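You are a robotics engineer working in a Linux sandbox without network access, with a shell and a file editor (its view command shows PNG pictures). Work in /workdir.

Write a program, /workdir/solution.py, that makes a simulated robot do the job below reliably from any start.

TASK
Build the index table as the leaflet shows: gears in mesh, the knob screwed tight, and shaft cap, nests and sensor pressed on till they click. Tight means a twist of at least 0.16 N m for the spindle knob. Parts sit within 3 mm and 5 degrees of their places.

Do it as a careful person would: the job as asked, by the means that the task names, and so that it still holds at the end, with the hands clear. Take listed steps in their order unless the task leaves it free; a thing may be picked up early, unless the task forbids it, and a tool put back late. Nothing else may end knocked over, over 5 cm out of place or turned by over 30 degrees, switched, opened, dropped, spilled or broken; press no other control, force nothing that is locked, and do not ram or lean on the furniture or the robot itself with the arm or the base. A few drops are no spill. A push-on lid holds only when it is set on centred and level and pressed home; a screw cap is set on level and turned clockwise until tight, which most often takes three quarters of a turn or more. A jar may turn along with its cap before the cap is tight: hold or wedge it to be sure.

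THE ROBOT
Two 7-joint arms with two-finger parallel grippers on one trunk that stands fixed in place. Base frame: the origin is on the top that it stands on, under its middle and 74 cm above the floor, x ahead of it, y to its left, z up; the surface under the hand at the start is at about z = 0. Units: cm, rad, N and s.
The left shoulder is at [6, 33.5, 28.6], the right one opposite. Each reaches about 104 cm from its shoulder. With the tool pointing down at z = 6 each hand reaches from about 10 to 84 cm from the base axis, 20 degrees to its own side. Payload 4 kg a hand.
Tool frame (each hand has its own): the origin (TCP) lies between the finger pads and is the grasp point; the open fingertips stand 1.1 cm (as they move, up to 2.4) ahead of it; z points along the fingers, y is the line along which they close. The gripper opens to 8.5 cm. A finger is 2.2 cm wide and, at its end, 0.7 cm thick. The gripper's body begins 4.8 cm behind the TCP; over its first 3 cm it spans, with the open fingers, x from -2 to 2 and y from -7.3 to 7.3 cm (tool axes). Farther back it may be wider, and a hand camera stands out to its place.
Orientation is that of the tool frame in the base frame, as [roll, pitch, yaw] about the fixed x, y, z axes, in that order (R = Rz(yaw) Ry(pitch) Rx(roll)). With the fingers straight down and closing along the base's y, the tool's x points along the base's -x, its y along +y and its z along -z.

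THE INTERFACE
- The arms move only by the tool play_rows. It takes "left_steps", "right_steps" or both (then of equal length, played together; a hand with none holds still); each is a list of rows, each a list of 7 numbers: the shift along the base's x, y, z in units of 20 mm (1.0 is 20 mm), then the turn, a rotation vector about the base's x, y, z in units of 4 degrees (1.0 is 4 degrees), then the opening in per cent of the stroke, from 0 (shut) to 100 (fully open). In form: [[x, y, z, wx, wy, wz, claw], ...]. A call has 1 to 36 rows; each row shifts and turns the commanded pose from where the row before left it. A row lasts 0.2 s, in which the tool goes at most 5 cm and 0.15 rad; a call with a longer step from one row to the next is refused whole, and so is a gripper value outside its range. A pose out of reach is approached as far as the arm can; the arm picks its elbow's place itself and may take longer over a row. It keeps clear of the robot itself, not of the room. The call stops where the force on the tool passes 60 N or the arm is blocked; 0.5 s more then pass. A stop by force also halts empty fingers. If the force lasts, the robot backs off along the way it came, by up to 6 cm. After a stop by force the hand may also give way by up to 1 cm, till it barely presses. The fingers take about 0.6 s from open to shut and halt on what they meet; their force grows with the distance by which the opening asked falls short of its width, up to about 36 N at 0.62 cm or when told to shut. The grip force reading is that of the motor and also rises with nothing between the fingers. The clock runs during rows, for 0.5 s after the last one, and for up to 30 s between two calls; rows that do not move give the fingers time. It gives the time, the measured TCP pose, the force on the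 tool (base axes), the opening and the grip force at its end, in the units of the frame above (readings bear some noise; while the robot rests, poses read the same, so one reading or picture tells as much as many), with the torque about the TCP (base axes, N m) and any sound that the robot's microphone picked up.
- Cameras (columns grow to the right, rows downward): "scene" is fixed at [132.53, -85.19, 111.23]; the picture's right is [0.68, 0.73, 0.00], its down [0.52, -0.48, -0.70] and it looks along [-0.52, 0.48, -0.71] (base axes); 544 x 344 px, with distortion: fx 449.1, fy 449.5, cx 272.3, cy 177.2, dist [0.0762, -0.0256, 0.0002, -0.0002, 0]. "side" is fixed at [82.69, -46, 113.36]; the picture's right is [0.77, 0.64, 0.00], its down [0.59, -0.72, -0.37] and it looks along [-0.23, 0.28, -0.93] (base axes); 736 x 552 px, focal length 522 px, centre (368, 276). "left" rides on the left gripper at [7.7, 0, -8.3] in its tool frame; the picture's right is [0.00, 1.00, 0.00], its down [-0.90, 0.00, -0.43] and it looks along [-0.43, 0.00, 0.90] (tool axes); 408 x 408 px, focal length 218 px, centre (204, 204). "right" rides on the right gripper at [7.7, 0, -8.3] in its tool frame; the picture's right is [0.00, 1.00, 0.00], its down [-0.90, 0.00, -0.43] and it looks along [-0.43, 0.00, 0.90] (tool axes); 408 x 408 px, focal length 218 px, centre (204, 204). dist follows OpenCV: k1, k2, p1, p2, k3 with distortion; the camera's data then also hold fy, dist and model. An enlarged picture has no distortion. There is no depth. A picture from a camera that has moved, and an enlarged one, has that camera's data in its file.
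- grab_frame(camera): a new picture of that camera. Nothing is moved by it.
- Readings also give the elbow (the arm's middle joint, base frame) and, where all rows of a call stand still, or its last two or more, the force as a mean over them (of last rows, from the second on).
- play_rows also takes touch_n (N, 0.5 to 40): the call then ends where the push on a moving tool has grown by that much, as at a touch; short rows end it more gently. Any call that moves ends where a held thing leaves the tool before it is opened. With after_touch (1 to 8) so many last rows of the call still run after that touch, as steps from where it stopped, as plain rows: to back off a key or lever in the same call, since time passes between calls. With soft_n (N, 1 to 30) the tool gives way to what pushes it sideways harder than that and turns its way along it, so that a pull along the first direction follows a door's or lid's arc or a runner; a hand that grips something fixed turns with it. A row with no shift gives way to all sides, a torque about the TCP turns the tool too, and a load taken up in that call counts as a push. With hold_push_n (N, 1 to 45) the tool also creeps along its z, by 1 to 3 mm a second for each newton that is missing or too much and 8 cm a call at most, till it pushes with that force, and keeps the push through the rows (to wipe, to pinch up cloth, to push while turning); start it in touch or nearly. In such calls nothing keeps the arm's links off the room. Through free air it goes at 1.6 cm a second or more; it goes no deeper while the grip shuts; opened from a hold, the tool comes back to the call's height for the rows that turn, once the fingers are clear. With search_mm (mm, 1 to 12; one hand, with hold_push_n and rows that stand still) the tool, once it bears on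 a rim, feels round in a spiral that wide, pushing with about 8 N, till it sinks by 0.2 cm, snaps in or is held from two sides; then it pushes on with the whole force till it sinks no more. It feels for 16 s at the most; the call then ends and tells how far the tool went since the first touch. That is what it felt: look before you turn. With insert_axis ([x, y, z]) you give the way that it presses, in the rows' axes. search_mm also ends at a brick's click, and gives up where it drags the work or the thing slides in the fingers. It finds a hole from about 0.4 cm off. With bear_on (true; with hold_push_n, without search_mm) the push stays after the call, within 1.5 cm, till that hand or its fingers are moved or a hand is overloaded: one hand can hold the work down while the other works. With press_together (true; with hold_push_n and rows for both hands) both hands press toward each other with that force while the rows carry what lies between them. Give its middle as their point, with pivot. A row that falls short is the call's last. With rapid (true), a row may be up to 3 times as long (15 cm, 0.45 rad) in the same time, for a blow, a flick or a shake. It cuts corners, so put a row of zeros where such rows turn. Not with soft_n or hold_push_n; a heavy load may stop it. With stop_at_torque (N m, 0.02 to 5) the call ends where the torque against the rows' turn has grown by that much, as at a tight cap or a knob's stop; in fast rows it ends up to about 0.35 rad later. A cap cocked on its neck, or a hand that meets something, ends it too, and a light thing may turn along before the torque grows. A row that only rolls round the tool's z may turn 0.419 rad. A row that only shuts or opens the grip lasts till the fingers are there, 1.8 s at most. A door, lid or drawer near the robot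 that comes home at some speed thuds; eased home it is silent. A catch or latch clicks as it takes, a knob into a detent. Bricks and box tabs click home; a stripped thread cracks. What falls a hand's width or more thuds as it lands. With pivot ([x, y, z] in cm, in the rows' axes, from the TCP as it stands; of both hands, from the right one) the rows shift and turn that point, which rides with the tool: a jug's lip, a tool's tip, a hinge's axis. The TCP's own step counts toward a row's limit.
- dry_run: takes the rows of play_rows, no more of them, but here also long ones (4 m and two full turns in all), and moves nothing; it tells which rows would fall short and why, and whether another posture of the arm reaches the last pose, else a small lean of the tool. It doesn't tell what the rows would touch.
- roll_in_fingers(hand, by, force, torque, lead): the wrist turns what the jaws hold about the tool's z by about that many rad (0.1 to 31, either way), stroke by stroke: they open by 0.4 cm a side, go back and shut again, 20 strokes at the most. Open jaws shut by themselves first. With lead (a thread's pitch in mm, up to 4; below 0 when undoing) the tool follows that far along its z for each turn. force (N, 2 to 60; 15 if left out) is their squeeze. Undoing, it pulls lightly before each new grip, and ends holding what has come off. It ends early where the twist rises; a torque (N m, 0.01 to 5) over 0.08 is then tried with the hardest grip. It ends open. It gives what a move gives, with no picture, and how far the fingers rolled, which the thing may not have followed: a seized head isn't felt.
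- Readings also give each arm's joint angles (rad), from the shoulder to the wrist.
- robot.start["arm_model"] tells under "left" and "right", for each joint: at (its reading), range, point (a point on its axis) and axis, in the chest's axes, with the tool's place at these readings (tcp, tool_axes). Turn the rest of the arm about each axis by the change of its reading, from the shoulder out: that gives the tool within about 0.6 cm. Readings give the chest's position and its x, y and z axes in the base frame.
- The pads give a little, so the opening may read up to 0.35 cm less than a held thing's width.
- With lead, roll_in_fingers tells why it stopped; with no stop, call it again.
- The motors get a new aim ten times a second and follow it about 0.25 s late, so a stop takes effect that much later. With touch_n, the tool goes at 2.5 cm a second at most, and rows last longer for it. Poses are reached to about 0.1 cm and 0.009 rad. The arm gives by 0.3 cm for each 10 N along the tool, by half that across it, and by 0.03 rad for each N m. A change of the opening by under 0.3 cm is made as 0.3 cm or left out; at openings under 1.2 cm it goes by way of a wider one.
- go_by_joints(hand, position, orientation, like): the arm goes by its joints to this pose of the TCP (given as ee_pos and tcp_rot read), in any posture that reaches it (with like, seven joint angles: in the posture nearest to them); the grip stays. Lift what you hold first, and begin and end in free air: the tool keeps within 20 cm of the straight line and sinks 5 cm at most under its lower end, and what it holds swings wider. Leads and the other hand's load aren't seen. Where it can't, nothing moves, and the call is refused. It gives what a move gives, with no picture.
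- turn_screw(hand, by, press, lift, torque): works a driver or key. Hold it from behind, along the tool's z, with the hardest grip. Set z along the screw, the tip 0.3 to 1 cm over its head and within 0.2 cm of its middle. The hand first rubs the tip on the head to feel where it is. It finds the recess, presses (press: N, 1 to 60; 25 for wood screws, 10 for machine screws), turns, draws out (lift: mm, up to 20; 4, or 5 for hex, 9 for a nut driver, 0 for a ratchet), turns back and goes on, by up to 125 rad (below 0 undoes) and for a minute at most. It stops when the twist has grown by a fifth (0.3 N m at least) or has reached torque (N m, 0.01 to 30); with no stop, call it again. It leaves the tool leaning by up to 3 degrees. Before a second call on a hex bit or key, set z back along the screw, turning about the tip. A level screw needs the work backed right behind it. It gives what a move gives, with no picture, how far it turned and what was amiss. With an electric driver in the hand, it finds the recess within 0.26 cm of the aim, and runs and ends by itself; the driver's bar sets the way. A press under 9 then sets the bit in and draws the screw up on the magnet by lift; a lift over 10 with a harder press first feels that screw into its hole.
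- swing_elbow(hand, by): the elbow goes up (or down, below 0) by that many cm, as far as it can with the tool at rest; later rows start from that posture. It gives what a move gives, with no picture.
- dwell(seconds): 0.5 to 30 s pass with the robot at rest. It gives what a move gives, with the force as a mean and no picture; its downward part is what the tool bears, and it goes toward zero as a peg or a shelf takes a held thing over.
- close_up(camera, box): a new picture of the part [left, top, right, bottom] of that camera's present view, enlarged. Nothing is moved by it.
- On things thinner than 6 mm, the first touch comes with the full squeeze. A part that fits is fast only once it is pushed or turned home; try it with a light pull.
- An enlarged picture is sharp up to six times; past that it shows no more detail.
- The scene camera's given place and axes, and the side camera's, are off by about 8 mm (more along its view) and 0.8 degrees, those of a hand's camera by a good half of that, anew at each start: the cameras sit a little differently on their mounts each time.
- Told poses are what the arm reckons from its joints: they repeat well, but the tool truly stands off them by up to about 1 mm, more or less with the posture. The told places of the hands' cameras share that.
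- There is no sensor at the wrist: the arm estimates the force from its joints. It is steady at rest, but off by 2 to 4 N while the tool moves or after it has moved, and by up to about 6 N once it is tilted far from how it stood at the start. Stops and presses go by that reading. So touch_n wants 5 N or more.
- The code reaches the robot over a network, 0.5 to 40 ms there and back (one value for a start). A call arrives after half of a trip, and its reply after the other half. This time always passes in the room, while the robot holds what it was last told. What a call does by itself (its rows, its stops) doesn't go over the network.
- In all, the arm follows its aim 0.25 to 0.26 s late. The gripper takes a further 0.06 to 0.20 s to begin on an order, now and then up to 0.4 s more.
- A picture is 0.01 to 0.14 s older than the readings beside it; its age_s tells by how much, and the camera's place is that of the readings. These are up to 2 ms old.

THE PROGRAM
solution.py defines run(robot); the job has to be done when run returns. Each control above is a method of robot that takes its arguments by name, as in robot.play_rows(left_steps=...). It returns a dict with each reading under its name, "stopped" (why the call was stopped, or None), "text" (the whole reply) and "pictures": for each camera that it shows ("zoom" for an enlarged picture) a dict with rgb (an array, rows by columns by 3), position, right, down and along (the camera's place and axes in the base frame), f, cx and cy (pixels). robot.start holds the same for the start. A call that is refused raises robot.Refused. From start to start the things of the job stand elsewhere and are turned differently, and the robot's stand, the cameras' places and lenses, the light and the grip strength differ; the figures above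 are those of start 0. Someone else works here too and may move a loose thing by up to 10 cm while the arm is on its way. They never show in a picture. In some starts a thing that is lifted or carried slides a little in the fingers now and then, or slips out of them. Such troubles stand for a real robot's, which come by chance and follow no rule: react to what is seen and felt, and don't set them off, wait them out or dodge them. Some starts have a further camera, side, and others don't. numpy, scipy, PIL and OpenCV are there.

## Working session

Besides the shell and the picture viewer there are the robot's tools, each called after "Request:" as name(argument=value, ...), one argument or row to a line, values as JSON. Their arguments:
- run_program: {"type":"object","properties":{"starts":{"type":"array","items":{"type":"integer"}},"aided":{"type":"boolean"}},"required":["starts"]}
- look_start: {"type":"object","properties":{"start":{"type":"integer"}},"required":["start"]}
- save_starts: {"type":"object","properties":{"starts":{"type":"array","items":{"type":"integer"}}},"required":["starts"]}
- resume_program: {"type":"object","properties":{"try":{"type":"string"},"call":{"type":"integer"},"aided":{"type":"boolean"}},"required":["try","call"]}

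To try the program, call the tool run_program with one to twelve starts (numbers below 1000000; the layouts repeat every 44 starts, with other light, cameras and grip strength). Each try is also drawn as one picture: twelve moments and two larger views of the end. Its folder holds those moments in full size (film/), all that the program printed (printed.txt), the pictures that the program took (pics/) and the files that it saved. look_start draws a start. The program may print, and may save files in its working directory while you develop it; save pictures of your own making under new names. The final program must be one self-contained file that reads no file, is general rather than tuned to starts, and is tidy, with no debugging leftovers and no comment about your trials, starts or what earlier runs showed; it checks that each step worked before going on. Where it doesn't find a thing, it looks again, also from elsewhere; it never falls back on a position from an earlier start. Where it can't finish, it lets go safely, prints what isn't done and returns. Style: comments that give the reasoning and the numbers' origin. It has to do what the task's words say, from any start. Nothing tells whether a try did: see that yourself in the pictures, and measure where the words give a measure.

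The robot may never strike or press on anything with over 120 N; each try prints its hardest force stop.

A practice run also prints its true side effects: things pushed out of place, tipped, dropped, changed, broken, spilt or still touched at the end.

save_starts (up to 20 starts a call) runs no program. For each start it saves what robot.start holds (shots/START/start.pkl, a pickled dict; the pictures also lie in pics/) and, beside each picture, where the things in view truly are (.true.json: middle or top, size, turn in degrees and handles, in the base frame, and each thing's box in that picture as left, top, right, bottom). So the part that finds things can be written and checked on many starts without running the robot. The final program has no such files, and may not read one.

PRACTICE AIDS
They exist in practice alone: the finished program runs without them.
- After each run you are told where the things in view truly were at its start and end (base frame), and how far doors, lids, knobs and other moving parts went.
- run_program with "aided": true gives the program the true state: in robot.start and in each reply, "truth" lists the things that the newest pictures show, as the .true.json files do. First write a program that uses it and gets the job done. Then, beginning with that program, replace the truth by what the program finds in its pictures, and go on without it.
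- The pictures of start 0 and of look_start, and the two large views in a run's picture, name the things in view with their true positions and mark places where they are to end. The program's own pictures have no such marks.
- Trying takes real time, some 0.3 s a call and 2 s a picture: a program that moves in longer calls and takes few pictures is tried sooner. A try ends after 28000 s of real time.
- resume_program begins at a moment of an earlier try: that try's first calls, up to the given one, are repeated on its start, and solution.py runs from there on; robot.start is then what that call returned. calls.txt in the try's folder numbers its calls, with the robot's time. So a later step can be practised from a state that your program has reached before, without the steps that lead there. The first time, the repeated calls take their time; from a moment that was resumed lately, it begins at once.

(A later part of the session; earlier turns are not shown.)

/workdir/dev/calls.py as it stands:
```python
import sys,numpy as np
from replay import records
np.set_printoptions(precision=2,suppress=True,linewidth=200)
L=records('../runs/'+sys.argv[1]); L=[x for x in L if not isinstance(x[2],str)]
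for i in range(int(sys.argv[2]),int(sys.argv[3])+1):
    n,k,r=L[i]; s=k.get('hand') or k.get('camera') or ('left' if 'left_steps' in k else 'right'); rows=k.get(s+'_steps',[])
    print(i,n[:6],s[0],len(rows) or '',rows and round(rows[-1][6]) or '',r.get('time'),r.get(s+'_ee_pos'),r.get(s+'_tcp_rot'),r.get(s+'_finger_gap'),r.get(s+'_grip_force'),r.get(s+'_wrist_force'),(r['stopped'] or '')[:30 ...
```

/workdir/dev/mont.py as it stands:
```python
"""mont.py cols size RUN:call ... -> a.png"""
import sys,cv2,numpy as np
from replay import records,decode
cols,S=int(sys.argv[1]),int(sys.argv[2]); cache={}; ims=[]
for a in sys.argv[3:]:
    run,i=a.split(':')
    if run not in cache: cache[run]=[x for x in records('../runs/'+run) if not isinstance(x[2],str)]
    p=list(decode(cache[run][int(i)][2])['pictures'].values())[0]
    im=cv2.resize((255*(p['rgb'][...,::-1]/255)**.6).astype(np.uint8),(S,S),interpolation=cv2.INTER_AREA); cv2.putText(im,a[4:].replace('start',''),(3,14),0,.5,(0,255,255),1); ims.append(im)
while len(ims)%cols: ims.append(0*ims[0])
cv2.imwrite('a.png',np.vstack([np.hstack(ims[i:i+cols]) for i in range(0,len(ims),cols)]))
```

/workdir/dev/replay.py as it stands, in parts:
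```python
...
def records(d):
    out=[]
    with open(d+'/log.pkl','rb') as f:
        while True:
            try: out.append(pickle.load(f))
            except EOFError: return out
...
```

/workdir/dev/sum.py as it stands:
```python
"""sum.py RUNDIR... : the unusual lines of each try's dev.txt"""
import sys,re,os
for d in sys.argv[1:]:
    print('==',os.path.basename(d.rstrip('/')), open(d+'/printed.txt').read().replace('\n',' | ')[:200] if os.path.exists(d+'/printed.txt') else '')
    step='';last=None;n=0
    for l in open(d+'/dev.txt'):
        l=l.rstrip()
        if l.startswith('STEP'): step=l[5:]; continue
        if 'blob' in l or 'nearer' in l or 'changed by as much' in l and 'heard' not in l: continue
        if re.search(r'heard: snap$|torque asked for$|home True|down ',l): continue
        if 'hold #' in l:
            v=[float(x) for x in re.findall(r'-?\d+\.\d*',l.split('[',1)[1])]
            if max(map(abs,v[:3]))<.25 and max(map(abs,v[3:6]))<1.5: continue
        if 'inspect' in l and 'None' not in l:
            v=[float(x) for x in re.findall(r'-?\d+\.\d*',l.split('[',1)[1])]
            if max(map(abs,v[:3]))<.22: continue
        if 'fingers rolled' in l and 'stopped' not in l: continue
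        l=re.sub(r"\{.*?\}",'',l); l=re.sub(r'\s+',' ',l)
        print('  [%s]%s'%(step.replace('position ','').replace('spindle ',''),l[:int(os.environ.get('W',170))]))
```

Request:
run_program(
  starts=[97,98,99,102,103,104,106,107,110,111,112,115],
)

```text
start 97: the program ran to its end; ended at 779 s after 318 calls; force stops 0; side effects: none; picture: runs/017_start97/film.png
truly, at the start (base frame, cm): bearing middle [44.3, 18.3, 0.5], turned 3.0 degrees; large gear middle [37.5, -19.4, 2.6], turned -143.0 degrees; small gear middle [14.4, -0.9, 0.7], turned -163.0 degrees; index disc middle [38.0, 44.1, 1.2], turned -81.0 degrees; collar middle [16.8, -13.6, 0.5], turned 112.0 degrees; shaft cap middle [10.2, -21.9, 0.7], turned 142.0 degrees; spindle knob middle [41.5, 3.5, 1.0], turned -23.0 degrees; position sensor middle [32.7, -38.0, 2.3], turned -118.0 degrees; workpiece nest middle [30.1, 60.1, 0.9], turned 72.0 degrees; workpiece nest middle [43.7, 29.5, 0.9], turned -93.0 degrees; workpiece nest middle [15.7, 29.4, 0.9], turned -3.0 degrees; workpiece nest middle [19.1, 36.3, 0.9], turned -150.0 degrees; leaflet middle [60.1, 15.6, 13.3], turned -91.0 degrees
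truly, at the end (base frame, cm): bearing middle [29.0, 17.0, 3.5], turned -82.0 degrees; large gear middle [29.1, 17.0, 6.6], turned -93.0 degrees; small gear middle [29.0, 9.6, 4.5], turned 119.0 degrees; index disc middle [29.1, 17.0, 8.2], turned -92.0 degrees; collar middle [29.1, 17.0, 9.8], turned 148.0 degrees; shaft cap middle [29.0, 9.7, 6.0], turned 37.0 degrees; spindle knob middle [29.0, 17.0, 11.5], turned 10.0 degrees; position sensor middle [23.0, 24.5, 5.9], turned 18.0 degrees; workpiece nest middle [34.4, 16.8, 8.7], turned 2.0 degrees; workpiece nest middle [28.9, 11.7, 8.7], turned -133.0 degrees; workpiece nest middle [23.8, 17.2, 8.7], turned -94.0 degrees; workpiece nest middle [29.2, 22.3, 8.7], turned 169.0 degrees
real 1061 cpu 49 rss 217

start 98: the program ran to its end; ended at 760 s after 341 calls; force stops 0; side effects: none; picture: runs/017_start98/film.png
truly, at the start (base frame, cm): bearing middle [67.0, -26.4, 0.5], turned 107.0 degrees; large gear middle [88.5, -4.0, 2.6], turned -141.0 degrees; small gear middle [73.9, -8.4, 0.7], turned -163.0 degrees; index disc middle [21.4, 2.6, 1.2], turned -179.0 degrees; collar middle [52.1, -24.8, 0.5], turned -81.0 degrees; shaft cap middle [84.7, -18.7, 0.7], turned -127.0 degrees; spindle knob middle [38.0, 9.5, 1.0], turned -52.0 degrees; position sensor middle [80.3, 7.8, 2.3], turned -29.0 degrees; workpiece nest middle [53.3, 8.2, 0.9], turned 123.0 degrees; workpiece nest middle [7.2, -13.0, 0.9], turned 98.0 degrees; workpiece nest middle [16.7, -21.9, 0.9], turned 43.0 degrees; workpiece nest middle [25.0, -13.2, 0.9], turned 82.0 degrees; leaflet middle [57.8, 25.8, 13.3], turned -5.0 degrees
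truly, at the end (base frame, cm): bearing middle [53.0, -6.0, 3.5], turned 132.0 degrees; large gear middle [53.0, -6.0, 6.6], turned -90.0 degrees; small gear middle [60.3, -6.0, 4.5], turned -176.0 degrees; index disc middle [53.0, -6.0, 8.2], turned -180.0 degrees; collar middle [53.0, -6.0, 9.8], turned -59.0 degrees; shaft cap middle [60.3, -6.0, 6.0], turned -120.0 degrees; spindle knob middle [53.0, -6.0, 11.5], turned -51.0 degrees; position sensor middle [45.5, -12.0, 5.9], turned -40.0 degrees; workpiece nest middle [53.0, -11.3, 8.7], turned 109.0 degrees; workpiece nest middle [53.0, -0.7, 8.7], turned 131.0 degrees; workpiece nest middle [47.7, -6.0, 8.7], turned 53.0 degrees; workpiece nest middle [58.3, -5.9, 8.7], turned 113.0 degrees; leaflet middle [57.8, 25.8, 13.3], turned -5.0 degrees
real 1074 cpu 55 rss 216

start 99: the program ran to its end; ended at 760 s after 317 calls; force stops 0; side effects: none; picture: runs/017_start99/film.png
truly, at the start (base frame, cm): bearing middle [79.1, -27.4, 0.5], turned 120.0 degrees; large gear middle [68.6, 2.6, 2.6], turned 35.0 degrees; small gear middle [82.2, -2.7, 0.7], turned -42.0 degrees; index disc middle [21.8, 3.4, 1.2], turned -93.0 degrees; collar middle [80.2, -10.4, 0.5], turned -130.0 degrees; shaft cap middle [48.8, -20.3, 0.7], turned -110.0 degrees; spindle knob middle [57.6, -21.1, 1.0], turned -58.0 degrees; position sensor middle [93.4, -5.0, 2.3], turned -121.0 degrees; workpiece nest middle [40.3, -21.8, 0.9], turned 37.0 degrees; workpiece nest middle [33.6, -19.7, 0.9], turned 89.0 degrees; workpiece nest middle [11.7, 18.0, 0.9], turned 111.0 degrees; workpiece nest middle [10.5, -13.0, 0.9], turned -15.0 degrees; leaflet middle [44.7, 25.0, 13.3], turned 1.0 degrees
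truly, at the end (base frame, cm): bearing middle [43.0, -6.0, 3.5], turned 145.0 degrees; large gear middle [43.0, -6.0, 6.6], turned 2.0 degrees; small gear middle [50.3, -6.0, 4.5], turned -55.0 degrees; index disc middle [43.1, -6.0, 8.2], turned -178.0 degrees; collar middle [43.0, -6.0, 9.8], turned -146.0 degrees; shaft cap middle [50.3, -6.0, 6.0], turned -133.0 degrees; spindle knob middle [43.0, -6.0, 11.5], turned -66.0 degrees; position sensor middle [35.5, -12.0, 5.9], turned -136.0 degrees; workpiece nest middle [48.4, -5.7, 8.7], turned 99.0 degrees; workpiece nest middle [42.9, -0.7, 8.7], turned 55.0 degrees; workpiece nest middle [43.3, -11.2, 8.7], turned 119.0 degrees; workpiece nest middle [37.8, -6.2, 8.7], turned 25.0 degrees; leaflet middle [44.7, 25.0, 13.3], turned 1.0 degrees
real 1029 cpu 50 rss 218

start 102: the program ran to its end; ended at 806 s after 322 calls; force stops 0; side effects: none; picture: runs/017_start102/film.png
truly, at the start (base frame, cm): bearing middle [17.8, 2.7, 0.5], turned 15.0 degrees; large gear middle [26.0, -12.2, 2.6], turned -59.0 degrees; small gear middle [8.5, 5.7, 0.7], turned 162.0 degrees; index disc middle [35.4, 44.5, 1.2], turned 145.0 degrees; collar middle [31.3, 0.1, 0.5], turned 154.0 degrees; shaft cap middle [9.8, -8.3, 0.7], turned 7.0 degrees; spindle knob middle [42.7, 6.6, 1.0], turned -68.0 degrees; position sensor middle [10.9, -23.3, 2.3], turned -6.0 degrees; workpiece nest middle [13.9, 40.4, 0.9], turned -149.0 degrees; workpiece nest middle [10.9, 62.2, 0.9], turned 65.0 degrees; workpiece nest middle [15.4, 47.8, 0.9], turned -156.0 degrees; workpiece nest middle [18.9, 62.3, 0.9], turned -74.0 degrees; leaflet middle [59.3, 17.4, 13.3], turned -91.0 degrees
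truly, at the end (base frame, cm): bearing middle [29.0, 21.9, 3.5], turned 5.0 degrees; large gear middle [29.0, 22.0, 6.6], turned -64.0 degrees; small gear middle [29.0, 14.6, 4.5], turned 4.0 degrees; index disc middle [29.0, 22.0, 8.2], turned 23.0 degrees; collar middle [29.0, 22.0, 9.8], turned 104.0 degrees; shaft cap middle [29.0, 14.7, 6.0], turned 68.0 degrees; spindle knob middle [29.0, 22.0, 11.5], turned -17.0 degrees; position sensor middle [23.0, 29.5, 5.9], turned -45.0 degrees; workpiece nest middle [26.9, 26.9, 8.7], turned 47.0 degrees; workpiece nest middle [31.1, 17.2, 8.7], turned -108.0 degrees; workpiece nest middle [33.9, 24.1, 8.7], turned 55.0 degrees; workpiece nest middle [24.1, 20.0, 8.7], turned 121.0 degrees
real 1075 cpu 49 rss 216

start 103: the program ran to its end; ended at 717 s after 305 calls; force stops 0; side effects: none; picture: runs/017_start103/film.png
truly, at the start (base frame, cm): bearing middle [73.5, -23.1, 0.5], turned -72.0 degrees; large gear middle [94.2, -14.8, 2.6], turned -85.0 degrees; small gear middle [74.4, 0.1, 0.7], turned -62.0 degrees; index disc middle [29.4, -3.4, 1.2], turned 178.0 degrees; collar middle [49.2, 4.3, 0.5], turned -97.0 degrees; shaft cap middle [76.8, -6.7, 0.7], turned -130.0 degrees; spindle knob middle [51.7, -20.6, 1.0], turned -76.0 degrees; position sensor middle [67.2, 2.9, 2.3], turned 152.0 degrees; workpiece nest middle [40.9, -26.2, 0.9], turned -76.0 degrees; workpiece nest middle [39.2, 9.5, 0.9], turned -42.0 degrees; workpiece nest middle [11.3, -5.6, 0.9], turned 146.0 degrees; workpiece nest middle [28.8, -23.8, 0.9], turned -146.0 degrees; leaflet middle [56.3, 24.6, 13.3], turned -2.0 degrees
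truly, at the end (base frame, cm): bearing middle [53.0, -6.0, 3.5], turned -43.0 degrees; large gear middle [53.0, -6.0, 6.6], turned 1.0 degrees; small gear middle [60.3, -6.0, 4.5], turned -78.0 degrees; index disc middle [53.1, -5.9, 8.2], turned -179.0 degrees; collar middle [53.0, -6.0, 9.8], turned -155.0 degrees; shaft cap middle [60.3, -6.0, 6.0], turned -129.0 degrees; spindle knob middle [53.0, -6.0, 11.5], turned -97.0 degrees; position sensor middle [45.5, -12.0, 5.9], turned 159.0 degrees; workpiece nest middle [58.4, -5.9, 8.7], turned -51.0 degrees; workpiece nest middle [47.8, -6.0, 8.7], turned -11.0 degrees; workpiece nest middle [53.1, -11.2, 8.7], turned 175.0 degrees; workpiece nest middle [53.0, -0.6, 8.7], turned -122.0 degrees; leaflet middle [56.3, 24.6, 13.3], turned -2.0 degrees
real 991 cpu 49 rss 217

start 104: the program ran to its end; ended at 842 s after 340 calls; force stops 0; side effects: none; picture: runs/017_start104/film.png
truly, at the start (base frame, cm): bearing middle [4.8, 21.4, 0.5], turned 17.0 degrees; large gear middle [15.1, -8.4, 2.6], turned -58.0 degrees; small gear middle [15.3, 26.7, 0.7], turned 117.0 degrees; index disc middle [67.3, 40.7, 1.2], turned -19.0 degrees; collar middle [52.1, 17.4, 0.5], turned -134.0 degrees; shaft cap middle [27.8, 9.6, 0.7], turned 96.0 degrees; spindle knob middle [23.1, 4.4, 1.0], turned -106.0 degrees; position sensor middle [34.5, 7.3, 2.3], turned 179.0 degrees; workpiece nest middle [25.8, 40.7, 0.9], turned 140.0 degrees; workpiece nest middle [37.9, 48.6, 0.9], turned -14.0 degrees; workpiece nest middle [43.1, 42.1, 0.9], turned -60.0 degrees; workpiece nest middle [48.5, 52.2, 0.9], turned -154.0 degrees; leaflet middle [53.3, -3.6, 13.3], turned -133.0 degrees
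truly, at the end (base frame, cm): bearing middle [36.1, 23.3, 3.5], turned -133.0 degrees; large gear middle [36.1, 23.3, 6.6], turned 45.0 degrees; small gear middle [30.9, 18.2, 4.5], turned -85.0 degrees; index disc middle [36.1, 23.3, 8.2], turned -45.0 degrees; collar middle [36.1, 23.3, 9.8], turned -136.0 degrees; shaft cap middle [30.9, 18.2, 6.0], turned 89.0 degrees; spindle knob middle [36.1, 23.3, 11.5], turned -56.0 degrees; position sensor middle [37.1, 32.9, 5.9], turned -9.0 degrees; workpiece nest middle [32.4, 27.1, 8.7], turned -168.0 degrees; workpiece nest middle [39.9, 27.0, 8.7], turned -46.0 degrees; workpiece nest middle [39.8, 19.5, 8.7], turned -92.0 degrees; workpiece nest middle [32.3, 19.6, 8.7], turned -178.0 degrees
real 1122 cpu 75 rss 216

start 106: the program ran to its end; ended at 733 s after 303 calls; force stops 0; side effects: none; picture: runs/017_start106/film.png
truly, at the start (base frame, cm): bearing middle [17.3, -26.3, 0.5], turned -65.0 degrees; large gear middle [59.7, -34.9, 2.6], turned 76.0 degrees; small gear middle [50.9, -48.6, 0.7], turned 30.0 degrees; index disc middle [17.9, 13.1, 1.2], turned -65.0 degrees; collar middle [41.5, -12.4, 0.5], turned -143.0 degrees; shaft cap middle [42.4, -44.1, 0.7], turned -60.0 degrees; spindle knob middle [33.9, -45.7, 1.0], turned 11.0 degrees; position sensor middle [49.5, -28.5, 2.3], turned -131.0 degrees; workpiece nest middle [34.1, 0.2, 0.9], turned 152.0 degrees; workpiece nest middle [6.9, -9.5, 0.9], turned 109.0 degrees; workpiece nest middle [9.8, -23.0, 0.9], turned 160.0 degrees; workpiece nest middle [21.4, -6.9, 0.9], turned -87.0 degrees; leaflet middle [59.6, -5.7, 13.3], turned -44.0 degrees
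truly, at the end (base frame, cm): bearing middle [33.3, -20.5, 3.5], turned -103.0 degrees; large gear middle [33.3, -20.5, 6.6], turned 137.0 degrees; small gear middle [38.5, -25.7, 4.5], turned 2.0 degrees; index disc middle [33.3, -20.5, 8.2], turned -132.0 degrees; collar middle [33.3, -20.4, 9.8], turned -147.0 degrees; shaft cap middle [38.4, -25.7, 6.0], turned -30.0 degrees; spindle knob middle [33.2, -20.5, 11.5], turned 63.0 degrees; position sensor middle [23.7, -19.4, 5.9], turned 49.0 degrees; workpiece nest middle [36.9, -16.6, 8.7], turned -161.0 degrees; workpiece nest middle [29.4, -16.9, 8.7], turned 132.0 degrees; workpiece nest middle [29.7, -24.4, 8.7], turned 2.0 degrees; workpiece nest middle [37.2, -24.0, 8.7], turned 177.0 degrees; leaflet middle [59.6, -5.7, 13.3], turned -44.0 degrees
real 1060 cpu 48 rss 217

start 107: the program ran to its end; ended at 774 s after 339 calls; force stops 0; side effects: none; picture: runs/017_start107/film.png
truly, at the start (base frame, cm): bearing middle [41.5, -38.1, 0.5], turned 0.0 degrees; large gear middle [61.2, -36.8, 2.6], turned 170.0 degrees; small gear middle [60.6, -53.0, 0.7], turned 38.0 degrees; index disc middle [20.9, 3.7, 1.2], turned 148.0 degrees; collar middle [38.7, -44.4, 0.5], turned 167.0 degrees; shaft cap middle [22.7, -23.9, 0.7], turned -69.0 degrees; spindle knob middle [25.8, -52.1, 1.0], turned 30.0 degrees; position sensor middle [48.0, -45.4, 2.3], turned 152.0 degrees; workpiece nest middle [11.4, -8.5, 0.9], turned -33.0 degrees; workpiece nest middle [10.6, 13.9, 0.9], turned 112.0 degrees; workpiece nest middle [7.7, -19.2, 0.9], turned -34.0 degrees; workpiece nest middle [19.3, -33.9, 0.9], turned 56.0 degrees; leaflet middle [58.6, -5.5, 13.3], turned -47.0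 degrees
truly, at the end (base frame, cm): bearing middle [33.2, -20.5, 3.5], turned 102.0 degrees; large gear middle [33.3, -20.5, 6.6], turned -132.0 degrees; small gear middle [38.5, -25.7, 4.5], turned 0.0 degrees; index disc middle [33.3, -20.5, 8.2], turned 138.0 degrees; collar middle [33.3, -20.5, 9.8], turned -147.0 degrees; shaft cap middle [38.4, -25.7, 6.0], turned 5.0 degrees; spindle knob middle [33.2, -20.5, 11.5], turned 95.0 degrees; position sensor middle [23.7, -19.4, 5.9], turned -35.0 degrees; workpiece nest middle [36.9, -16.5, 8.7], turned -37.0 degrees; workpiece nest middle [37.3, -24.0, 8.7], turned 47.0 degrees; workpiece nest middle [29.8, -24.4, 8.7], turned -131.0 degrees; workpiece nest middle [29.4, -16.9, 8.7], turned -15.0 degrees; leaflet middle [58.6, -5.5, 13.3], turned -47.0 degrees
real 1103 cpu 52 rss 218

start 110: the program ran to its end; ended at 815 s after 328 calls; force stops 0; side effects: none; picture: runs/017_start110/film.png
truly, at the start (base frame, cm): bearing middle [16.5, -12.1, 0.5], turned 128.0 degrees; large gear middle [64.6, -36.4, 2.6], turned 96.0 degrees; small gear middle [44.8, -46.5, 0.7], turned 103.0 degrees; index disc middle [24.9, 0.1, 1.2], turned -39.0 degrees; collar middle [27.6, -38.7, 0.5], turned 25.0 degrees; shaft cap middle [51.0, -52.9, 0.7], turned 26.0 degrees; spindle knob middle [44.0, -35.0, 1.0], turned 57.0 degrees; position sensor middle [48.6, -25.1, 2.3], turned 110.0 degrees; workpiece nest middle [7.0, 20.0, 0.9], turned 40.0 degrees; workpiece nest middle [11.8, -23.3, 0.9], turned -158.0 degrees; workpiece nest middle [1.5, 12.1, 0.9], turned 122.0 degrees; workpiece nest middle [5.1, -12.6, 0.9], turned -100.0 degrees; leaflet middle [54.9, 2.3, 13.3], turned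 -49.0 degrees
truly, at the end (base frame, cm): bearing middle [33.2, -20.5, 3.5], turned 139.0 degrees; large gear middle [33.3, -20.5, 6.6], turned 136.0 degrees; small gear middle [38.5, -25.7, 4.5], turned 81.0 degrees; index disc middle [33.3, -20.5, 8.2], turned -44.0 degrees; collar middle [33.3, -20.4, 9.8], turned -57.0 degrees; shaft cap middle [38.4, -25.7, 6.0], turned 64.0 degrees; spindle knob middle [33.2, -20.5, 11.5], turned 129.0 degrees; position sensor middle [23.7, -19.4, 5.9], turned -54.0 degrees; workpiece nest middle [29.5, -16.8, 8.7], turned 73.0 degrees; workpiece nest middle [29.7, -24.3, 8.7], turned 68.0 degrees; workpiece nest middle [37.2, -24.1, 8.7], turned 25.0 degrees; workpiece nest middle [37.0, -16.6, 8.7], turned -83.0 degrees; leaflet middle [54.9, 2.3, 13.3], turned -49.0 degrees
real 1185 cpu 50 rss 216

start 111: the program ran to its end; ended at 825 s after 345 calls; force stops 0; side effects: none; picture: runs/017_start111/film.png
truly, at the start (base frame, cm): bearing middle [36.2, -15.6, 0.5], turned 93.0 degrees; large gear middle [51.4, -7.6, 2.6], turned 106.0 degrees; small gear middle [27.2, -5.2, 0.7], turned 175.0 degrees; index disc middle [35.1, 49.0, 1.2], turned -93.0 degrees; collar middle [17.8, -19.1, 0.5], turned -101.0 degrees; shaft cap middle [14.5, 2.9, 0.7], turned 82.0 degrees; spindle knob middle [19.9, -2.6, 1.0], turned 114.0 degrees; position sensor middle [35.1, -29.9, 2.3], turned 31.0 degrees; workpiece nest middle [6.3, 48.7, 0.9], turned -103.0 degrees; workpiece nest middle [16.9, 32.1, 0.9], turned 93.0 degrees; workpiece nest middle [16.1, 51.8, 0.9], turned 37.0 degrees; workpiece nest middle [25.5, 61.2, 0.9], turned -11.0 degrees; leaflet middle [56.2, 25.5, 13.3], turned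 -92.0 degrees
truly, at the end (base frame, cm): bearing middle [29.0, 22.0, 3.5], turned 132.0 degrees; large gear middle [29.1, 22.0, 6.6], turned 90.0 degrees; small gear middle [29.0, 14.6, 4.5], turned 135.0 degrees; index disc middle [29.1, 22.0, 8.2], turned -180.0 degrees; collar middle [29.1, 22.0, 9.8], turned -57.0 degrees; shaft cap middle [29.0, 14.7, 6.0], turned 104.0 degrees; spindle knob middle [29.0, 22.0, 11.5], turned -99.0 degrees; position sensor middle [23.0, 29.5, 5.9], turned 143.0 degrees; workpiece nest middle [29.1, 27.3, 8.7], turned 119.0 degrees; workpiece nest middle [23.8, 21.9, 8.7], turned 122.0 degrees; workpiece nest middle [34.4, 22.0, 8.7], turned -93.0 degrees; workpiece nest middle [29.1, 16.7, 8.7], turned -108.0 degrees
real 1224 cpu 54 rss 218

start 112: the program ran to its end; ended at 790 s after 327 calls; force stops 0; side effects: none; picture: runs/017_start112/film.png
truly, at the start (base frame, cm): bearing middle [75.2, -2.3, 0.5], turned -174.0 degrees; large gear middle [91.6, -5.5, 2.6], turned 61.0 degrees; small gear middle [54.6, 6.6, 0.7], turned -136.0 degrees; index disc middle [29.4, 2.3, 1.2], turned 111.0 degrees; collar middle [73.6, -18.1, 0.5], turned 95.0 degrees; shaft cap middle [79.9, 8.0, 0.7], turned 157.0 degrees; spindle knob middle [67.5, 6.1, 1.0], turned -141.0 degrees; position sensor middle [75.0, -27.7, 2.3], turned 137.0 degrees; workpiece nest middle [18.7, -24.1, 0.9], turned -64.0 degrees; workpiece nest middle [21.2, -13.3, 0.9], turned 15.0 degrees; workpiece nest middle [35.4, -32.9, 0.9], turned -65.0 degrees; workpiece nest middle [12.5, 11.1, 0.9], turned 169.0 degrees; leaflet middle [57.0, 26.6, 13.3], turned -3.0 degrees
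truly, at the end (base frame, cm): bearing middle [53.0, -6.0, 3.5], turned 175.0 degrees; large gear middle [53.0, -6.0, 6.6], turned 0.0 degrees; small gear middle [60.4, -6.0, 4.5], turned -98.0 degrees; index disc middle [53.0, -5.9, 8.2], turned 90.0 degrees; collar middle [53.0, -6.0, 9.8], turned 113.0 degrees; shaft cap middle [60.3, -6.0, 6.0], turned 132.0 degrees; spindle knob middle [53.0, -6.0, 11.5], turned 157.0 degrees; position sensor middle [45.5, -12.0, 5.9], turned 168.0 degrees; workpiece nest middle [53.0, -11.2, 8.7], turned -41.0 degrees; workpiece nest middle [58.3, -5.9, 8.7], turned 53.0 degrees; workpiece nest middle [47.7, -6.0, 8.7], turned -33.0 degrees; workpiece nest middle [53.0, -0.6, 8.7], turned 140.0 degrees; leaflet middle [57.0, 26.6, 13.3], turned -3.0 degrees
real 1104 cpu 52 rss 216

start 115: the program ran to its end; ended at 766 s after 311 calls; force stops 0; side effects: none; picture: runs/017_start115/film.png
truly, at the start (base frame, cm): bearing middle [76.8, -11.3, 0.5], turned 8.0 degrees; large gear middle [94.6, -7.8, 2.6], turned -163.0 degrees; small gear middle [75.3, 6.0, 0.7], turned -58.0 degrees; index disc middle [34.6, 2.4, 1.2], turned 151.0 degrees; collar middle [53.3, 6.9, 0.5], turned 71.0 degrees; shaft cap middle [69.9, 6.5, 0.7], turned 92.0 degrees; spindle knob middle [62.6, -18.1, 1.0], turned -93.0 degrees; position sensor middle [74.3, -20.3, 2.3], turned 70.0 degrees; workpiece nest middle [48.2, -22.7, 0.9], turned 94.0 degrees; workpiece nest middle [35.9, -28.7, 0.9], turned 146.0 degrees; workpiece nest middle [39.2, -14.4, 0.9], turned -48.0 degrees; workpiece nest middle [25.3, -22.2, 0.9], turned 152.0 degrees; leaflet middle [51.2, 26.8, 13.3], turned 2.0 degrees
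truly, at the end (base frame, cm): bearing middle [53.0, -6.0, 3.5], turned 19.0 degrees; large gear middle [53.0, -6.0, 6.6], turned -90.0 degrees; small gear middle [60.3, -6.0, 4.5], turned 56.0 degrees; index disc middle [53.0, -5.9, 8.2], turned 180.0 degrees; collar middle [53.0, -6.0, 9.8], turned 75.0 degrees; shaft cap middle [60.3, -6.0, 6.0], turned 55.0 degrees; spindle knob middle [53.0, -6.0, 11.5], turned -153.0 degrees; position sensor middle [45.5, -12.0, 5.9], turned 103.0 degrees; workpiece nest middle [58.3, -5.9, 8.7], turned 107.0 degrees; workpiece nest middle [47.7, -5.9, 8.7], turned 170.0 degrees; workpiece nest middle [53.0, -0.6, 8.7], turned -26.0 degrees; workpiece nest middle [53.0, -11.2, 8.7], turned 173.0 degrees; leaflet middle [51.2, 26.8, 13.3], turned 2.0 degrees
real 1110 cpu 49 rss 216
```

```bash
cd /workdir && W=150 python dev/sum.py runs/017_* | grep -v "   peg\| peg \[\|back \[" | cut -c1-190; grep -n "STEP\|peg\|back\|inspect" runs/017_start102/dev.txt | cut -c1-120
```

```text
== 017_start102 real 1075 cpu 49 rss 216 | 
  [nest t 594.8] #245 t=633.9 play_rows the right tool went since the first touch: [0.01, -0.06, -0.49] | stopped in row 3 (right hand): it sank and bears again, or i
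  [nest t 594.8] search -0.06 [ 0.5 -0.6 3.5] gap 3.91
== 017_start103 real 991 cpu 49 rss 217 | 
  [small gear t 207.8] #120 t=240.1 play_rows the left tool went since the first touch: [-0.11, 0.07, -0.04] | stopped in row 3 (left hand): it sank and bears again, or is 
  [small gear t 207.8] search -0.10 [ 1.9 -1.1 -1.1] gap 3.93
== 017_start104 real 1122 cpu 75 rss 216 | 
  [sensor t 757.2] TROUBLE the position sensor has to be taken another way
== 017_start106 real 1060 cpu 48 rss 217 | 
  [collar t 259.1] #153 t=285.7 play_rows the right tool went since the first touch: [-0.03, -0.08, 0.02] | stopped in row 3 (right hand): it sank and bears again, or i
  [collar t 259.1] search -0.12 [-0.9 -1.1 0.5] gap 3.17
  [nest t 529.2] #210 t=556.5 play_rows the right tool went since the first touch: [-0.08, -0.08, -0.46] | stopped in row 3 (right hand): it sank and bears again, or 
  [nest t 529.2] search -0.11 [-0.1 -2.4 1.6] gap 3.93
  [nest t 562.4] inspect (array([ 0.09, -0.25, -0.03]), np.float64(-0.0))
  [nest t 630.9] inspect (array([ 0.3 , 0.07, -0.04]), np.float64(0.0))
== 017_start107 real 1103 cpu 52 rss 218 | 
  [bearing t 80.4] #52 t=93.6 play_rows stopped in row 4 (right hand): the held thing left the tool; the commanded pose is now the measured one
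  [bearing t 80.4] TROUBLE the right hand was stopped on its way up
  [small gear t 152.6] #94 t=164.4 play_rows stopped in row 5 (right hand): the held thing left the tool; the commanded pose is now the measured one
  [small gear t 152.6] TROUBLE the right hand was stopped on its way up
  [index disc t 229.9] hold #143 left [-0.03 -0.03 0.28] [ 0.02 -0.72 1.23] gap 4.2
  [knob t 286.9] TROUBLE the fingers didn't get the spindle knob
  [nest t 670.5] inspect (array([ 0.37, 0.07, -0.05]), np.float64(-0.0))
== 017_start110 real 1185 cpu 50 rss 216 | 
  [nest t 507.5] #192 t=541.4 play_rows the right tool went since the first touch: [-0.27, 0.09, -0.51] | stopped in row 3 (right hand): it sank and bears again, or i
  [nest t 507.5] search -0.16 [0.9 0.6 4.8] gap 3.96
  [sensor t 756.8] #323 t=805.4 play_rows the left tool went since the first touch: [0.13, -0.04, -0.06]
  [sensor t 756.8] search 0.21 [-4.5 5.5 8. ] gap 1.75
== 017_start111 real 1224 cpu 54 rss 218 | 
  [large gear t 109.6] inspect (array([ 0. , -0.02, -0.24]), np.float64(0.1))
  [shaft cap t 169.8] #107 t=205.9 play_rows the right tool went since the first touch: [-0.03, -0.04, -0.1] | heard: snap | stopped in row 3 (right hand): it sank and bea
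  [shaft cap t 169.8] search -0.10 [ 0.5 -1.5 -0.4] gap 1.76
  [collar t 241.6] #140 t=268.4 play_rows the left tool went since the first touch: [-0.02, 0.07, 0.01] | stopped in row 3 (left hand): it sank and bears again, or is h
  [collar t 241.6] search -0.11 [ 1.5 -3.2 0.8] gap 3.2
  [knob t 270.6] hold #153 left [ 0.29 -0.08 -0.25] [-0.03 -4.35 0. ] gap 3.2
  [knob t 270.6] TROUBLE the spindle knob sits askew in the fingers
  [nest t 574.4] inspect (array([-0.33, -0.08, -0.12]), np.float64(-0.0))
  [nest t 646.8] TROUBLE the nest can't be set on as it is held
  [nest t 664.0] #284 t=709.6 play_rows the left tool went since the first touch: [-0.08, 0.2, -0.34] | stopped in row 3 (left hand): it sank and bears again, or is h
  [nest t 664.0] search -0.12 [ 0.2 -2.8 5.2] gap 3.92
  [nest t 664.0] inspect (array([ 0.11, -0.22, -0.1 ]), np.float64(0.0))
== 017_start112 real 1104 cpu 52 rss 216 | 
  [nest t 623.8] #260 t=673.4 play_rows the right tool went since the first touch: [-0.15, -0.06, -0.51]
  [nest t 623.8] search -0.22 [0.3 0.6 6.6] gap 4.0
== 017_start115 real 1110 cpu 49 rss 216 | 
  [large gear t 139.8] TROUBLE the large gear isn't where it was
  [large gear t 179.6] inspect (array([-0.03, 0.01, -0.29]), np.float64(0.0))
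  [shaft cap t 283.3] #151 t=304.6 play_rows heard: snap | stopped in row 7 (left hand): the force on the tool changed by as much as was asked; the commanded pose now lies
  [nest t 568.0] #220 t=596.5 play_rows the right tool went since the first touch: [-0.07, -0.01, -0.43] | stopped in row 3 (right hand): it sank and bears again, or 
  [nest t 568.0] search -0.11 [-1. 0.4 3.7] gap 3.92
  [nest t 568.0] inspect (array([-0.05, 0.22, -0.12]), np.float64(-0.0))
  [nest t 670.6] #286 t=708.8 play_rows the left tool went since the first touch: [-0.19, 0.23, -0.38] | stopped in row 3 (left hand): it sank and bears again, or is 
  [nest t 670.6] search -0.05 [1. 0. 1.4] gap 3.96
  [sensor t 717.4] #306 t=755.7 play_rows the right tool went since the first touch: [0.04, 0.2, -0.02] | stopped in row 3 (right hand): it sank and bears again, or is 
  [sensor t 717.4] search 0.11 [1.4 0.8 2.2] gap 1.8
== 017_start97 real 1061 cpu 49 rss 217 | 
  [large gear t 114.4] inspect (array([-0.06, -0.04, -0.26]), np.float64(-0.2))
  [shaft cap t 207.9] #121 t=242.7 play_rows the right tool went since the first touch: [0.07, -0.07, -0.6] | heard: snap | stopped in row 3 (right hand): it sank and bear
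  [shaft cap t 207.9] search -0.10 [ 0.9 -0.9 -0.6] gap 1.77
  [index disc t 245.4] hold #136 left [-0.01 0.05 0.51] [-0.2 -0.44 3.11] gap 4.11
  [index disc t 245.4] inspect (array([-0.04, -0.12, -0.22]), np.float64(-0.2))
  [collar t 279.2] #154 t=305.7 play_rows the left tool went since the first touch: [-0.01, 0.08, 0.01] | stopped in row 3 (left hand): it sank and bears again, or is h
  [collar t 279.2] search -0.11 [ 0.1 -0.4 2. ] gap 3.16
  [nest t 541.8] hold #208 left [0.1 0.02 0.87] [0.46 0.11 0.01] gap 3.93
== 017_start98 real 1074 cpu 55 rss 216 | 
  [large gear t 140.2] #84 t=155.0 go_by_joints heard: thud | stopped (right hand): the held thing left the tool; the commanded pose is now the measured one
  [large gear t 140.2] TROUBLE the right arm was stopped on its way: stopped (right hand): the held thing left the tool; the commanded pose is now the measured one
  [small gear t 216.8] #126 t=231.4 go_by_joints stopped (right hand): the held thing left the tool; the commanded pose is now the measured one
  [small gear t 216.8] TROUBLE the right arm was stopped on its way: stopped (right hand): the held thing left the tool; the commanded pose is now the measured one
  [nest t 600.0] inspect (array([ 0.34, -0.1 , -0.07]), np.float64(0.0))
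  [nest t 664.1] #305 t=692.6 play_rows the left tool went since the first touch: [-0.16, 0.18, -0.43] | stopped in row 3 (left hand): it sank and bears again, or is 
  [nest t 664.1] search -0.03 [-0.3 1.4 1.8] gap 3.95
== 017_start99 real 1029 cpu 50 rss 218 | 
  [nest t 654.0] inspect (array([ 0.26, 0.06, -0.07]), np.float64(-0.0))
  [sensor t 695.9] REFUSED go_by_joints it found no way there; nothing moved
18:STEP bearing t 81.1
22:   inspect (array([ 0.05, -0.02,  0.01]), np.float64(-0.0))
23:STEP large gear t 120.0
28:   inspect (array([ 0.04,  0.05, -0.21]), np.float64(0.3))
29:STEP small gear t 152.8
30:STEP small gear t 175.7
34:   inspect (array([ 0.1 ,  0.01, -0.07]), np.float64(-0.9))
35:STEP shaft cap t 204.6
41:   inspect (array([ 0.01, -0.04, -0.15]), np.float64(0.0))
42:STEP index disc t 242.6
47:   inspect (array([-0.09, -0.09, -0.13]), np.float64(0.5))
48:STEP collar t 270.7
53:   inspect (array([-0.02,  0.  , -0.06]), np.float64(0.0))
54:STEP spindle knob t 293.2
62:   inspect (array([0.02, 0.01, 0.07]), np.float64(-0.0))
63:STEP nest t 496.6
64:   peg [0.   0.05 0.  ]
69:   back [ 0.6 -1.9 13.1]
70:   inspect (array([-0.06,  0.12, -0.04]), np.float64(0.0))
71:STEP nest t 530.8
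72:   peg [-0.04  0.22 -0.  ]
77:   back [ 2.3  1.9 14.3]
78:   inspect (array([-0.19, -0.07, -0.03]), np.float64(-0.0))
79:STEP nest t 566.4
81:STEP nest t 594.8
82:   peg [-0.19  0.13 -0.  ]
90:   back [-2.9 -5.6 19.5]
91:   inspect (array([ 0.06, -0.08, -0.03]), np.float64(-0.0))
92:STEP nest t 642.5
94:STEP nest t 674.7
95:   peg [-0.01 -0.08  0.  ]
100:   back [-2.5 -1.8 18.1]
101:   inspect (array([-0.03,  0.09, -0.06]), np.float64(0.0))
102:STEP position sensor t 715.3
104:STEP position sensor t 753.1
110:   inspect (array([ 0.03, -0.01,  0.08]), np.float64(-0.0))
```

```bash
cd /workdir/dev && python calls.py 017_start102 288 322 | grep -v "None None None None" | cut -c1-150; sed -n '102,112p' ../runs/017_start102/dev.txt | cut -c1-200; python calls.py 017_start102 288 322 | grep "None None None None" | cut -c1-12 | tr '\n' ' '
```

```text
288 go_by_ r   722.3 [16.82, -60.96, 24.02] [-3.14, 0.002, -1.201] 5.13 0.2 [1.2, 1.6, -0.3] 
289 play_r l 1 34 723.2 [16.95, 60.92, 23.97] [-3.14, 0.004, 1.202] 2.96 0.1 [-1.4, -1.9, 1.0] 
290 go_by_ l   730.4 [11.11, -22.91, 13.87] [3.141, 0.316, 0.915] 2.96 0.0 [-0.6, -1.6, 2.9] 
293 play_r l 19 34 735.1 [11.08, -22.88, 4.86] [-3.138, 0.325, 0.915] 2.96 0.0 [0.0, -1.9, -0.7] 
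294 play_r l 1  736.2 [11.1, -22.9, 4.99] [-3.138, 0.325, 0.915] 1.79 31.3 [-0.3, -1.5, -0.2] 
295 play_r l 5  737.7 [11.12, -22.83, 13.94] [-3.138, 0.323, 0.915] 1.79 31.6 [0.3, -0.9, 1.1] 
296 go_by_ l   743.5 [18.25, 4.85, 14.5] [3.093, 0.101, -0.817] 1.79 32.4 [-0.7, -1.9, 0.1] 
297 go_by_ l   744.6 [10.58, 14.15, 13.85] [-3.14, 0.318, -1.047] 1.79 31.9 [0.8, 0.0, 0.9] 
298 play_r l 14  747.9 [10.59, 14.17, 7.14] [-3.14, 0.32, -1.045] 1.79 31.4 [-0.1, -0.9, 1.6] 
299 play_r l 11  750.7 [10.61, 14.21, 4.99] [-3.14, 0.32, -1.045] 1.79 32.2 [0.6, -1.0, 2.2] stopped in row 11 (left hand):
300 play_r l 1 34 751.6 [10.68, 14.15, 4.99] [-3.14, 0.32, -1.045] 2.89 0.1 [-0.4, 0.6, 1.1] 
301 play_r l 5 34 753.1 [10.61, 14.09, 13.92] [-3.14, 0.316, -1.044] 2.89 0.1 [0.2, 0.3, 1.1] 
302 go_by_ l   757.7 [31.2, 39.66, 46.6] [3.088, 0.0, 0.359] 2.89 0.0 [-0.5, -1.7, 1.1] 
303 go_by_ l   760.6 [16.89, 60.96, 23.96] [3.141, 0.004, 1.201] 2.89 0.0 [1.6, -1.5, 0.2] 
304 play_r r 1 34 761.7 [16.85, -60.95, 24.0] [3.141, 0.004, -1.201] 2.93 0.0 [1.0, 1.5, -0.3] 
305 go_by_ r   768.8 [10.35, 14.61, 13.57] [3.14, 0.0, 0.789] 2.93 0.1 [2.1, -0.6, -0.3] 
308 play_r r 18 34 773.5 [10.57, 14.38, 4.61] [3.14, 0.0, 0.787] 2.93 0.0 [-0.3, 0.3, 1.5] 
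309 play_r r 1  774.6 [10.55, 14.4, 4.64] [-3.141, 0.0, 0.787] 1.75 31.8 [-0.5, 0.9, 1.8] 
310 play_r r 5  776.1 [10.64, 14.39, 13.69] [3.14, 0.0, 0.787] 1.75 31.4 [-0.4, 1.9, -0.6] 
311 go_by_ r   778.1 [23.64, 17.76, 22.7] [2.991, 0.009, 0.942] 1.75 32.0 [-1.1, 0.3, -0.3] 
312 go_by_ r   782.2 [22.99, 29.51, 20.73] [3.14, 0.002, 2.088] 1.75 31.4 [0.5, -0.1, -0.2] 
313 play_r r 20  786.7 [23.04, 29.48, 11.1] [3.14, 0.003, 2.096] 1.75 31.9 [0.7, -0.3, 1.1] 
315 play_r r 3  788.8 [22.97, 29.56, 9.77] [3.133, 0.002, 2.096] 1.75 32.1 [-1.1, 0.9, 0.9] 
316 play_r r 8  791.0 [22.98, 29.56, 8.39] [3.133, 0.003, 2.096] 1.75 32.6 [-0.3, 0.4, 2.7] stopped in row 8 (right hand):
317 play_r r 8  793.1 [22.98, 29.6, 8.36] [3.133, 0.003, 2.096] 1.75 31.9 [-1.8, -5.0, 15.5] 
318 play_r r 8  795.2 [22.91, 29.66, 7.94] [3.133, -0.002, 2.096] 1.75 31.8 [-3.3, -7.3, 24.1] 
319 play_r r 1 34 796.6 [22.92, 29.62, 7.93] [3.134, -0.006, 2.096] 2.96 0.1 [-0.7, 1.1, 1.4] 
320 play_r r 7 34 798.5 [22.97, 29.52, 19.08] [3.133, 0.004, 2.096] 2.96 0.0 [0.4, -0.2, -0.7] 
322 go_by_ r   805.5 [16.84, -60.95, 23.95] [-3.142, -0.002, -1.195] 2.96 0.0 [1.0, 0.8, 0.6] 
STEP position sensor t 715.3
   #299 t=750.7 play_rows {'touch_n': 6} stopped in row 11 (left hand): the force on the tool changed by as much as was asked; the commanded pose now lies on the row's line, as far along as the tool g
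STEP position sensor t 753.1
   hold #314 right [-0.05 -0.03  0.1 ] [ 0.37  0.23 -0.  ] gap 1.75
   #316 t=791.0 play_rows {'touch_n': 7} stopped in row 8 (right hand): the force on the tool changed by as much as was asked; the commanded pose now lies on the row's line, as far along as the tool g
   down 0.18 [-0.3  0.4  2.7] gap 1.75
   #318 t=795.2 play_rows {'hold_push_n': 26, 'insert_axis': [0, 0, -1]} heard: snap
   home True -0.27 [-3.3 -7.3 24.1] gap 1.75
   inspect (array([ 0.03, -0.01,  0.08]), np.float64(-0.0))
291 grab_f l 292 close_ l 306 grab_f r 307 close_ r 314 close_ r 321 close_ r 
```

```bash
cd /workdir/dev && python mont.py 3 400 017_start102:287 017_start102:306 017_start102:314 017_start102:321 017_start102:291 017_start102:286 2>&1 | tail -1; python calls.py 017_start102 278 287 | cut -c1-150
```

```text
IndexError: list index out of range
278 play_r r 11  703.3 [23.65, 21.86, 13.13] [3.133, -0.009, 0.653] 3.91 31.7 [-1.0, 1.3, 1.5] 
279 close_ r   None None None None None None 
280 play_r r 3  705.3 [23.64, 21.79, 11.65] [3.142, -0.007, 0.653] 3.91 31.8 [-1.2, 0.4, 2.4] 
281 play_r r 7  707.2 [23.61, 21.83, 10.31] [3.142, -0.009, 0.653] 3.91 31.9 [-0.8, -0.5, 6.1] 
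282 play_r r 8  709.3 [23.62, 21.95, 10.12] [3.14, -0.016, 0.651] 3.91 31.6 [-2.0, -2.4, 14.8] 
283 play_r r 8  711.4 [23.58, 22.02, 9.97] [3.138, -0.019, 0.646] 3.95 32.1 [-3.5, -4.9, 25.5] 
284 play_r r 3  712.5 [23.62, 22.0, 10.0] [3.14, -0.005, 0.655] 3.95 32.0 [-2.5, -1.8, 18.1] 
285 play_r r 1 60 713.8 [23.63, 21.99, 10.0] [3.138, -0.003, 0.655] 5.13 0.1 [-0.5, 0.8, 1.4] 
286 play_r r 5 60 715.3 [23.64, 21.69, 17.09] [3.139, 0.014, 0.655] 5.13 0.0 [0.3, 0.8, -1.9] 
287 close_ r   None None None None None None 
```

View /workdir/runs/017_start102/film.png

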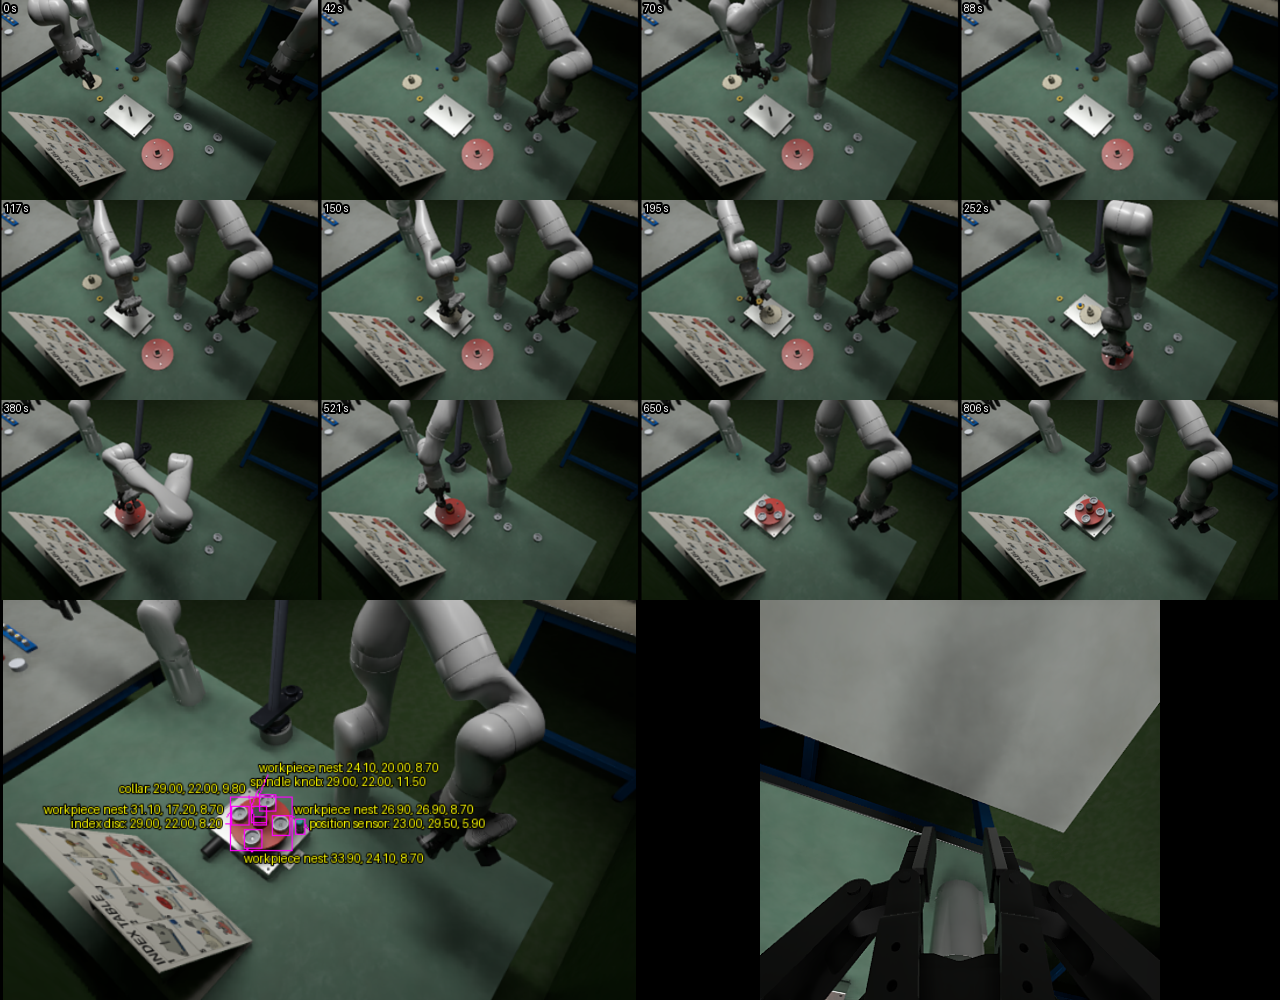

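```bash
cd /workdir/dev && python mont.py 4 360 017_start102:287 017_start102:306 017_start102:314 017_start102:321; python - <<'E'
from replay import records
L=[x for x in records('../runs/017_start102') if not isinstance(x[2],str)]
for i in (286,288,290,296,297,302,305,310,311,312,320,322):
    n,k,r=L[i]; s=k.get('hand') or ('left' if 'left_steps' in k else 'right'); print(i,s,r[s+'_joint angles'],[round(x,2) for x in k.get('like',[])])
E
```

```text
286 right [1.234, 0.747, -0.037, 1.196, 0.019, 1.211, -0.614] []
288 right [-1.052, 0.063, 0.166, 2.028, -0.014, 1.054, 0.021] [-1.2, 0.06, 0.0, 2.03, -0.0, 1.05, 0.0]
290 left [1.342, 0.628, -0.005, 1.604, -0.361, 0.737, -2.012] [1.34, 0.63, 0.0, 1.61, -0.37, 0.73, -2.0]
296 left [1.044, 0.3, -0.047, 2.117, -0.082, 0.812, -0.216] [1.08, 0.3, 0.0, 2.12, -0.1, 0.81, -0.2]
297 left [1.203, 0.267, -0.038, 2.272, -0.061, 0.916, -0.15] [1.23, 0.27, 0.0, 2.27, -0.07, 0.92, -0.13]
302 left [-0.291, -0.112, 0.03, 1.454, -0.052, 1.796, -0.051] [-0.32, -0.11, -0.0, 1.45, -0.05, 1.8, -0.05]
305 right [1.485, 0.578, 0.01, 1.653, -0.003, 0.911, -0.686] [1.48, 0.58, 0.0, 1.65, -0.0, 0.91, -0.69]
310 right [1.471, 0.574, 0.0, 1.658, 0.002, 0.911, -0.686] []
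311 right [1.304, 0.648, -0.017, 1.21, 0.15, 1.353, -0.412] [1.32, 0.65, 0.0, 1.21, 0.15, 1.35, -0.4]
312 right [1.292, 0.92, -0.04, 0.728, 0.035, 1.494, 0.77] [1.3, 0.92, 0.0, 0.73, 0.0, 1.5, 0.79]
320 right [1.293, 0.923, -0.042, 0.777, 0.042, 1.44, 0.773] []
322 right [-1.079, 0.061, 0.134, 2.033, -0.01, 1.047, 0.024] [-1.2, 0.06, 0.0, 2.03, -0.0, 1.05, 0.0]
```

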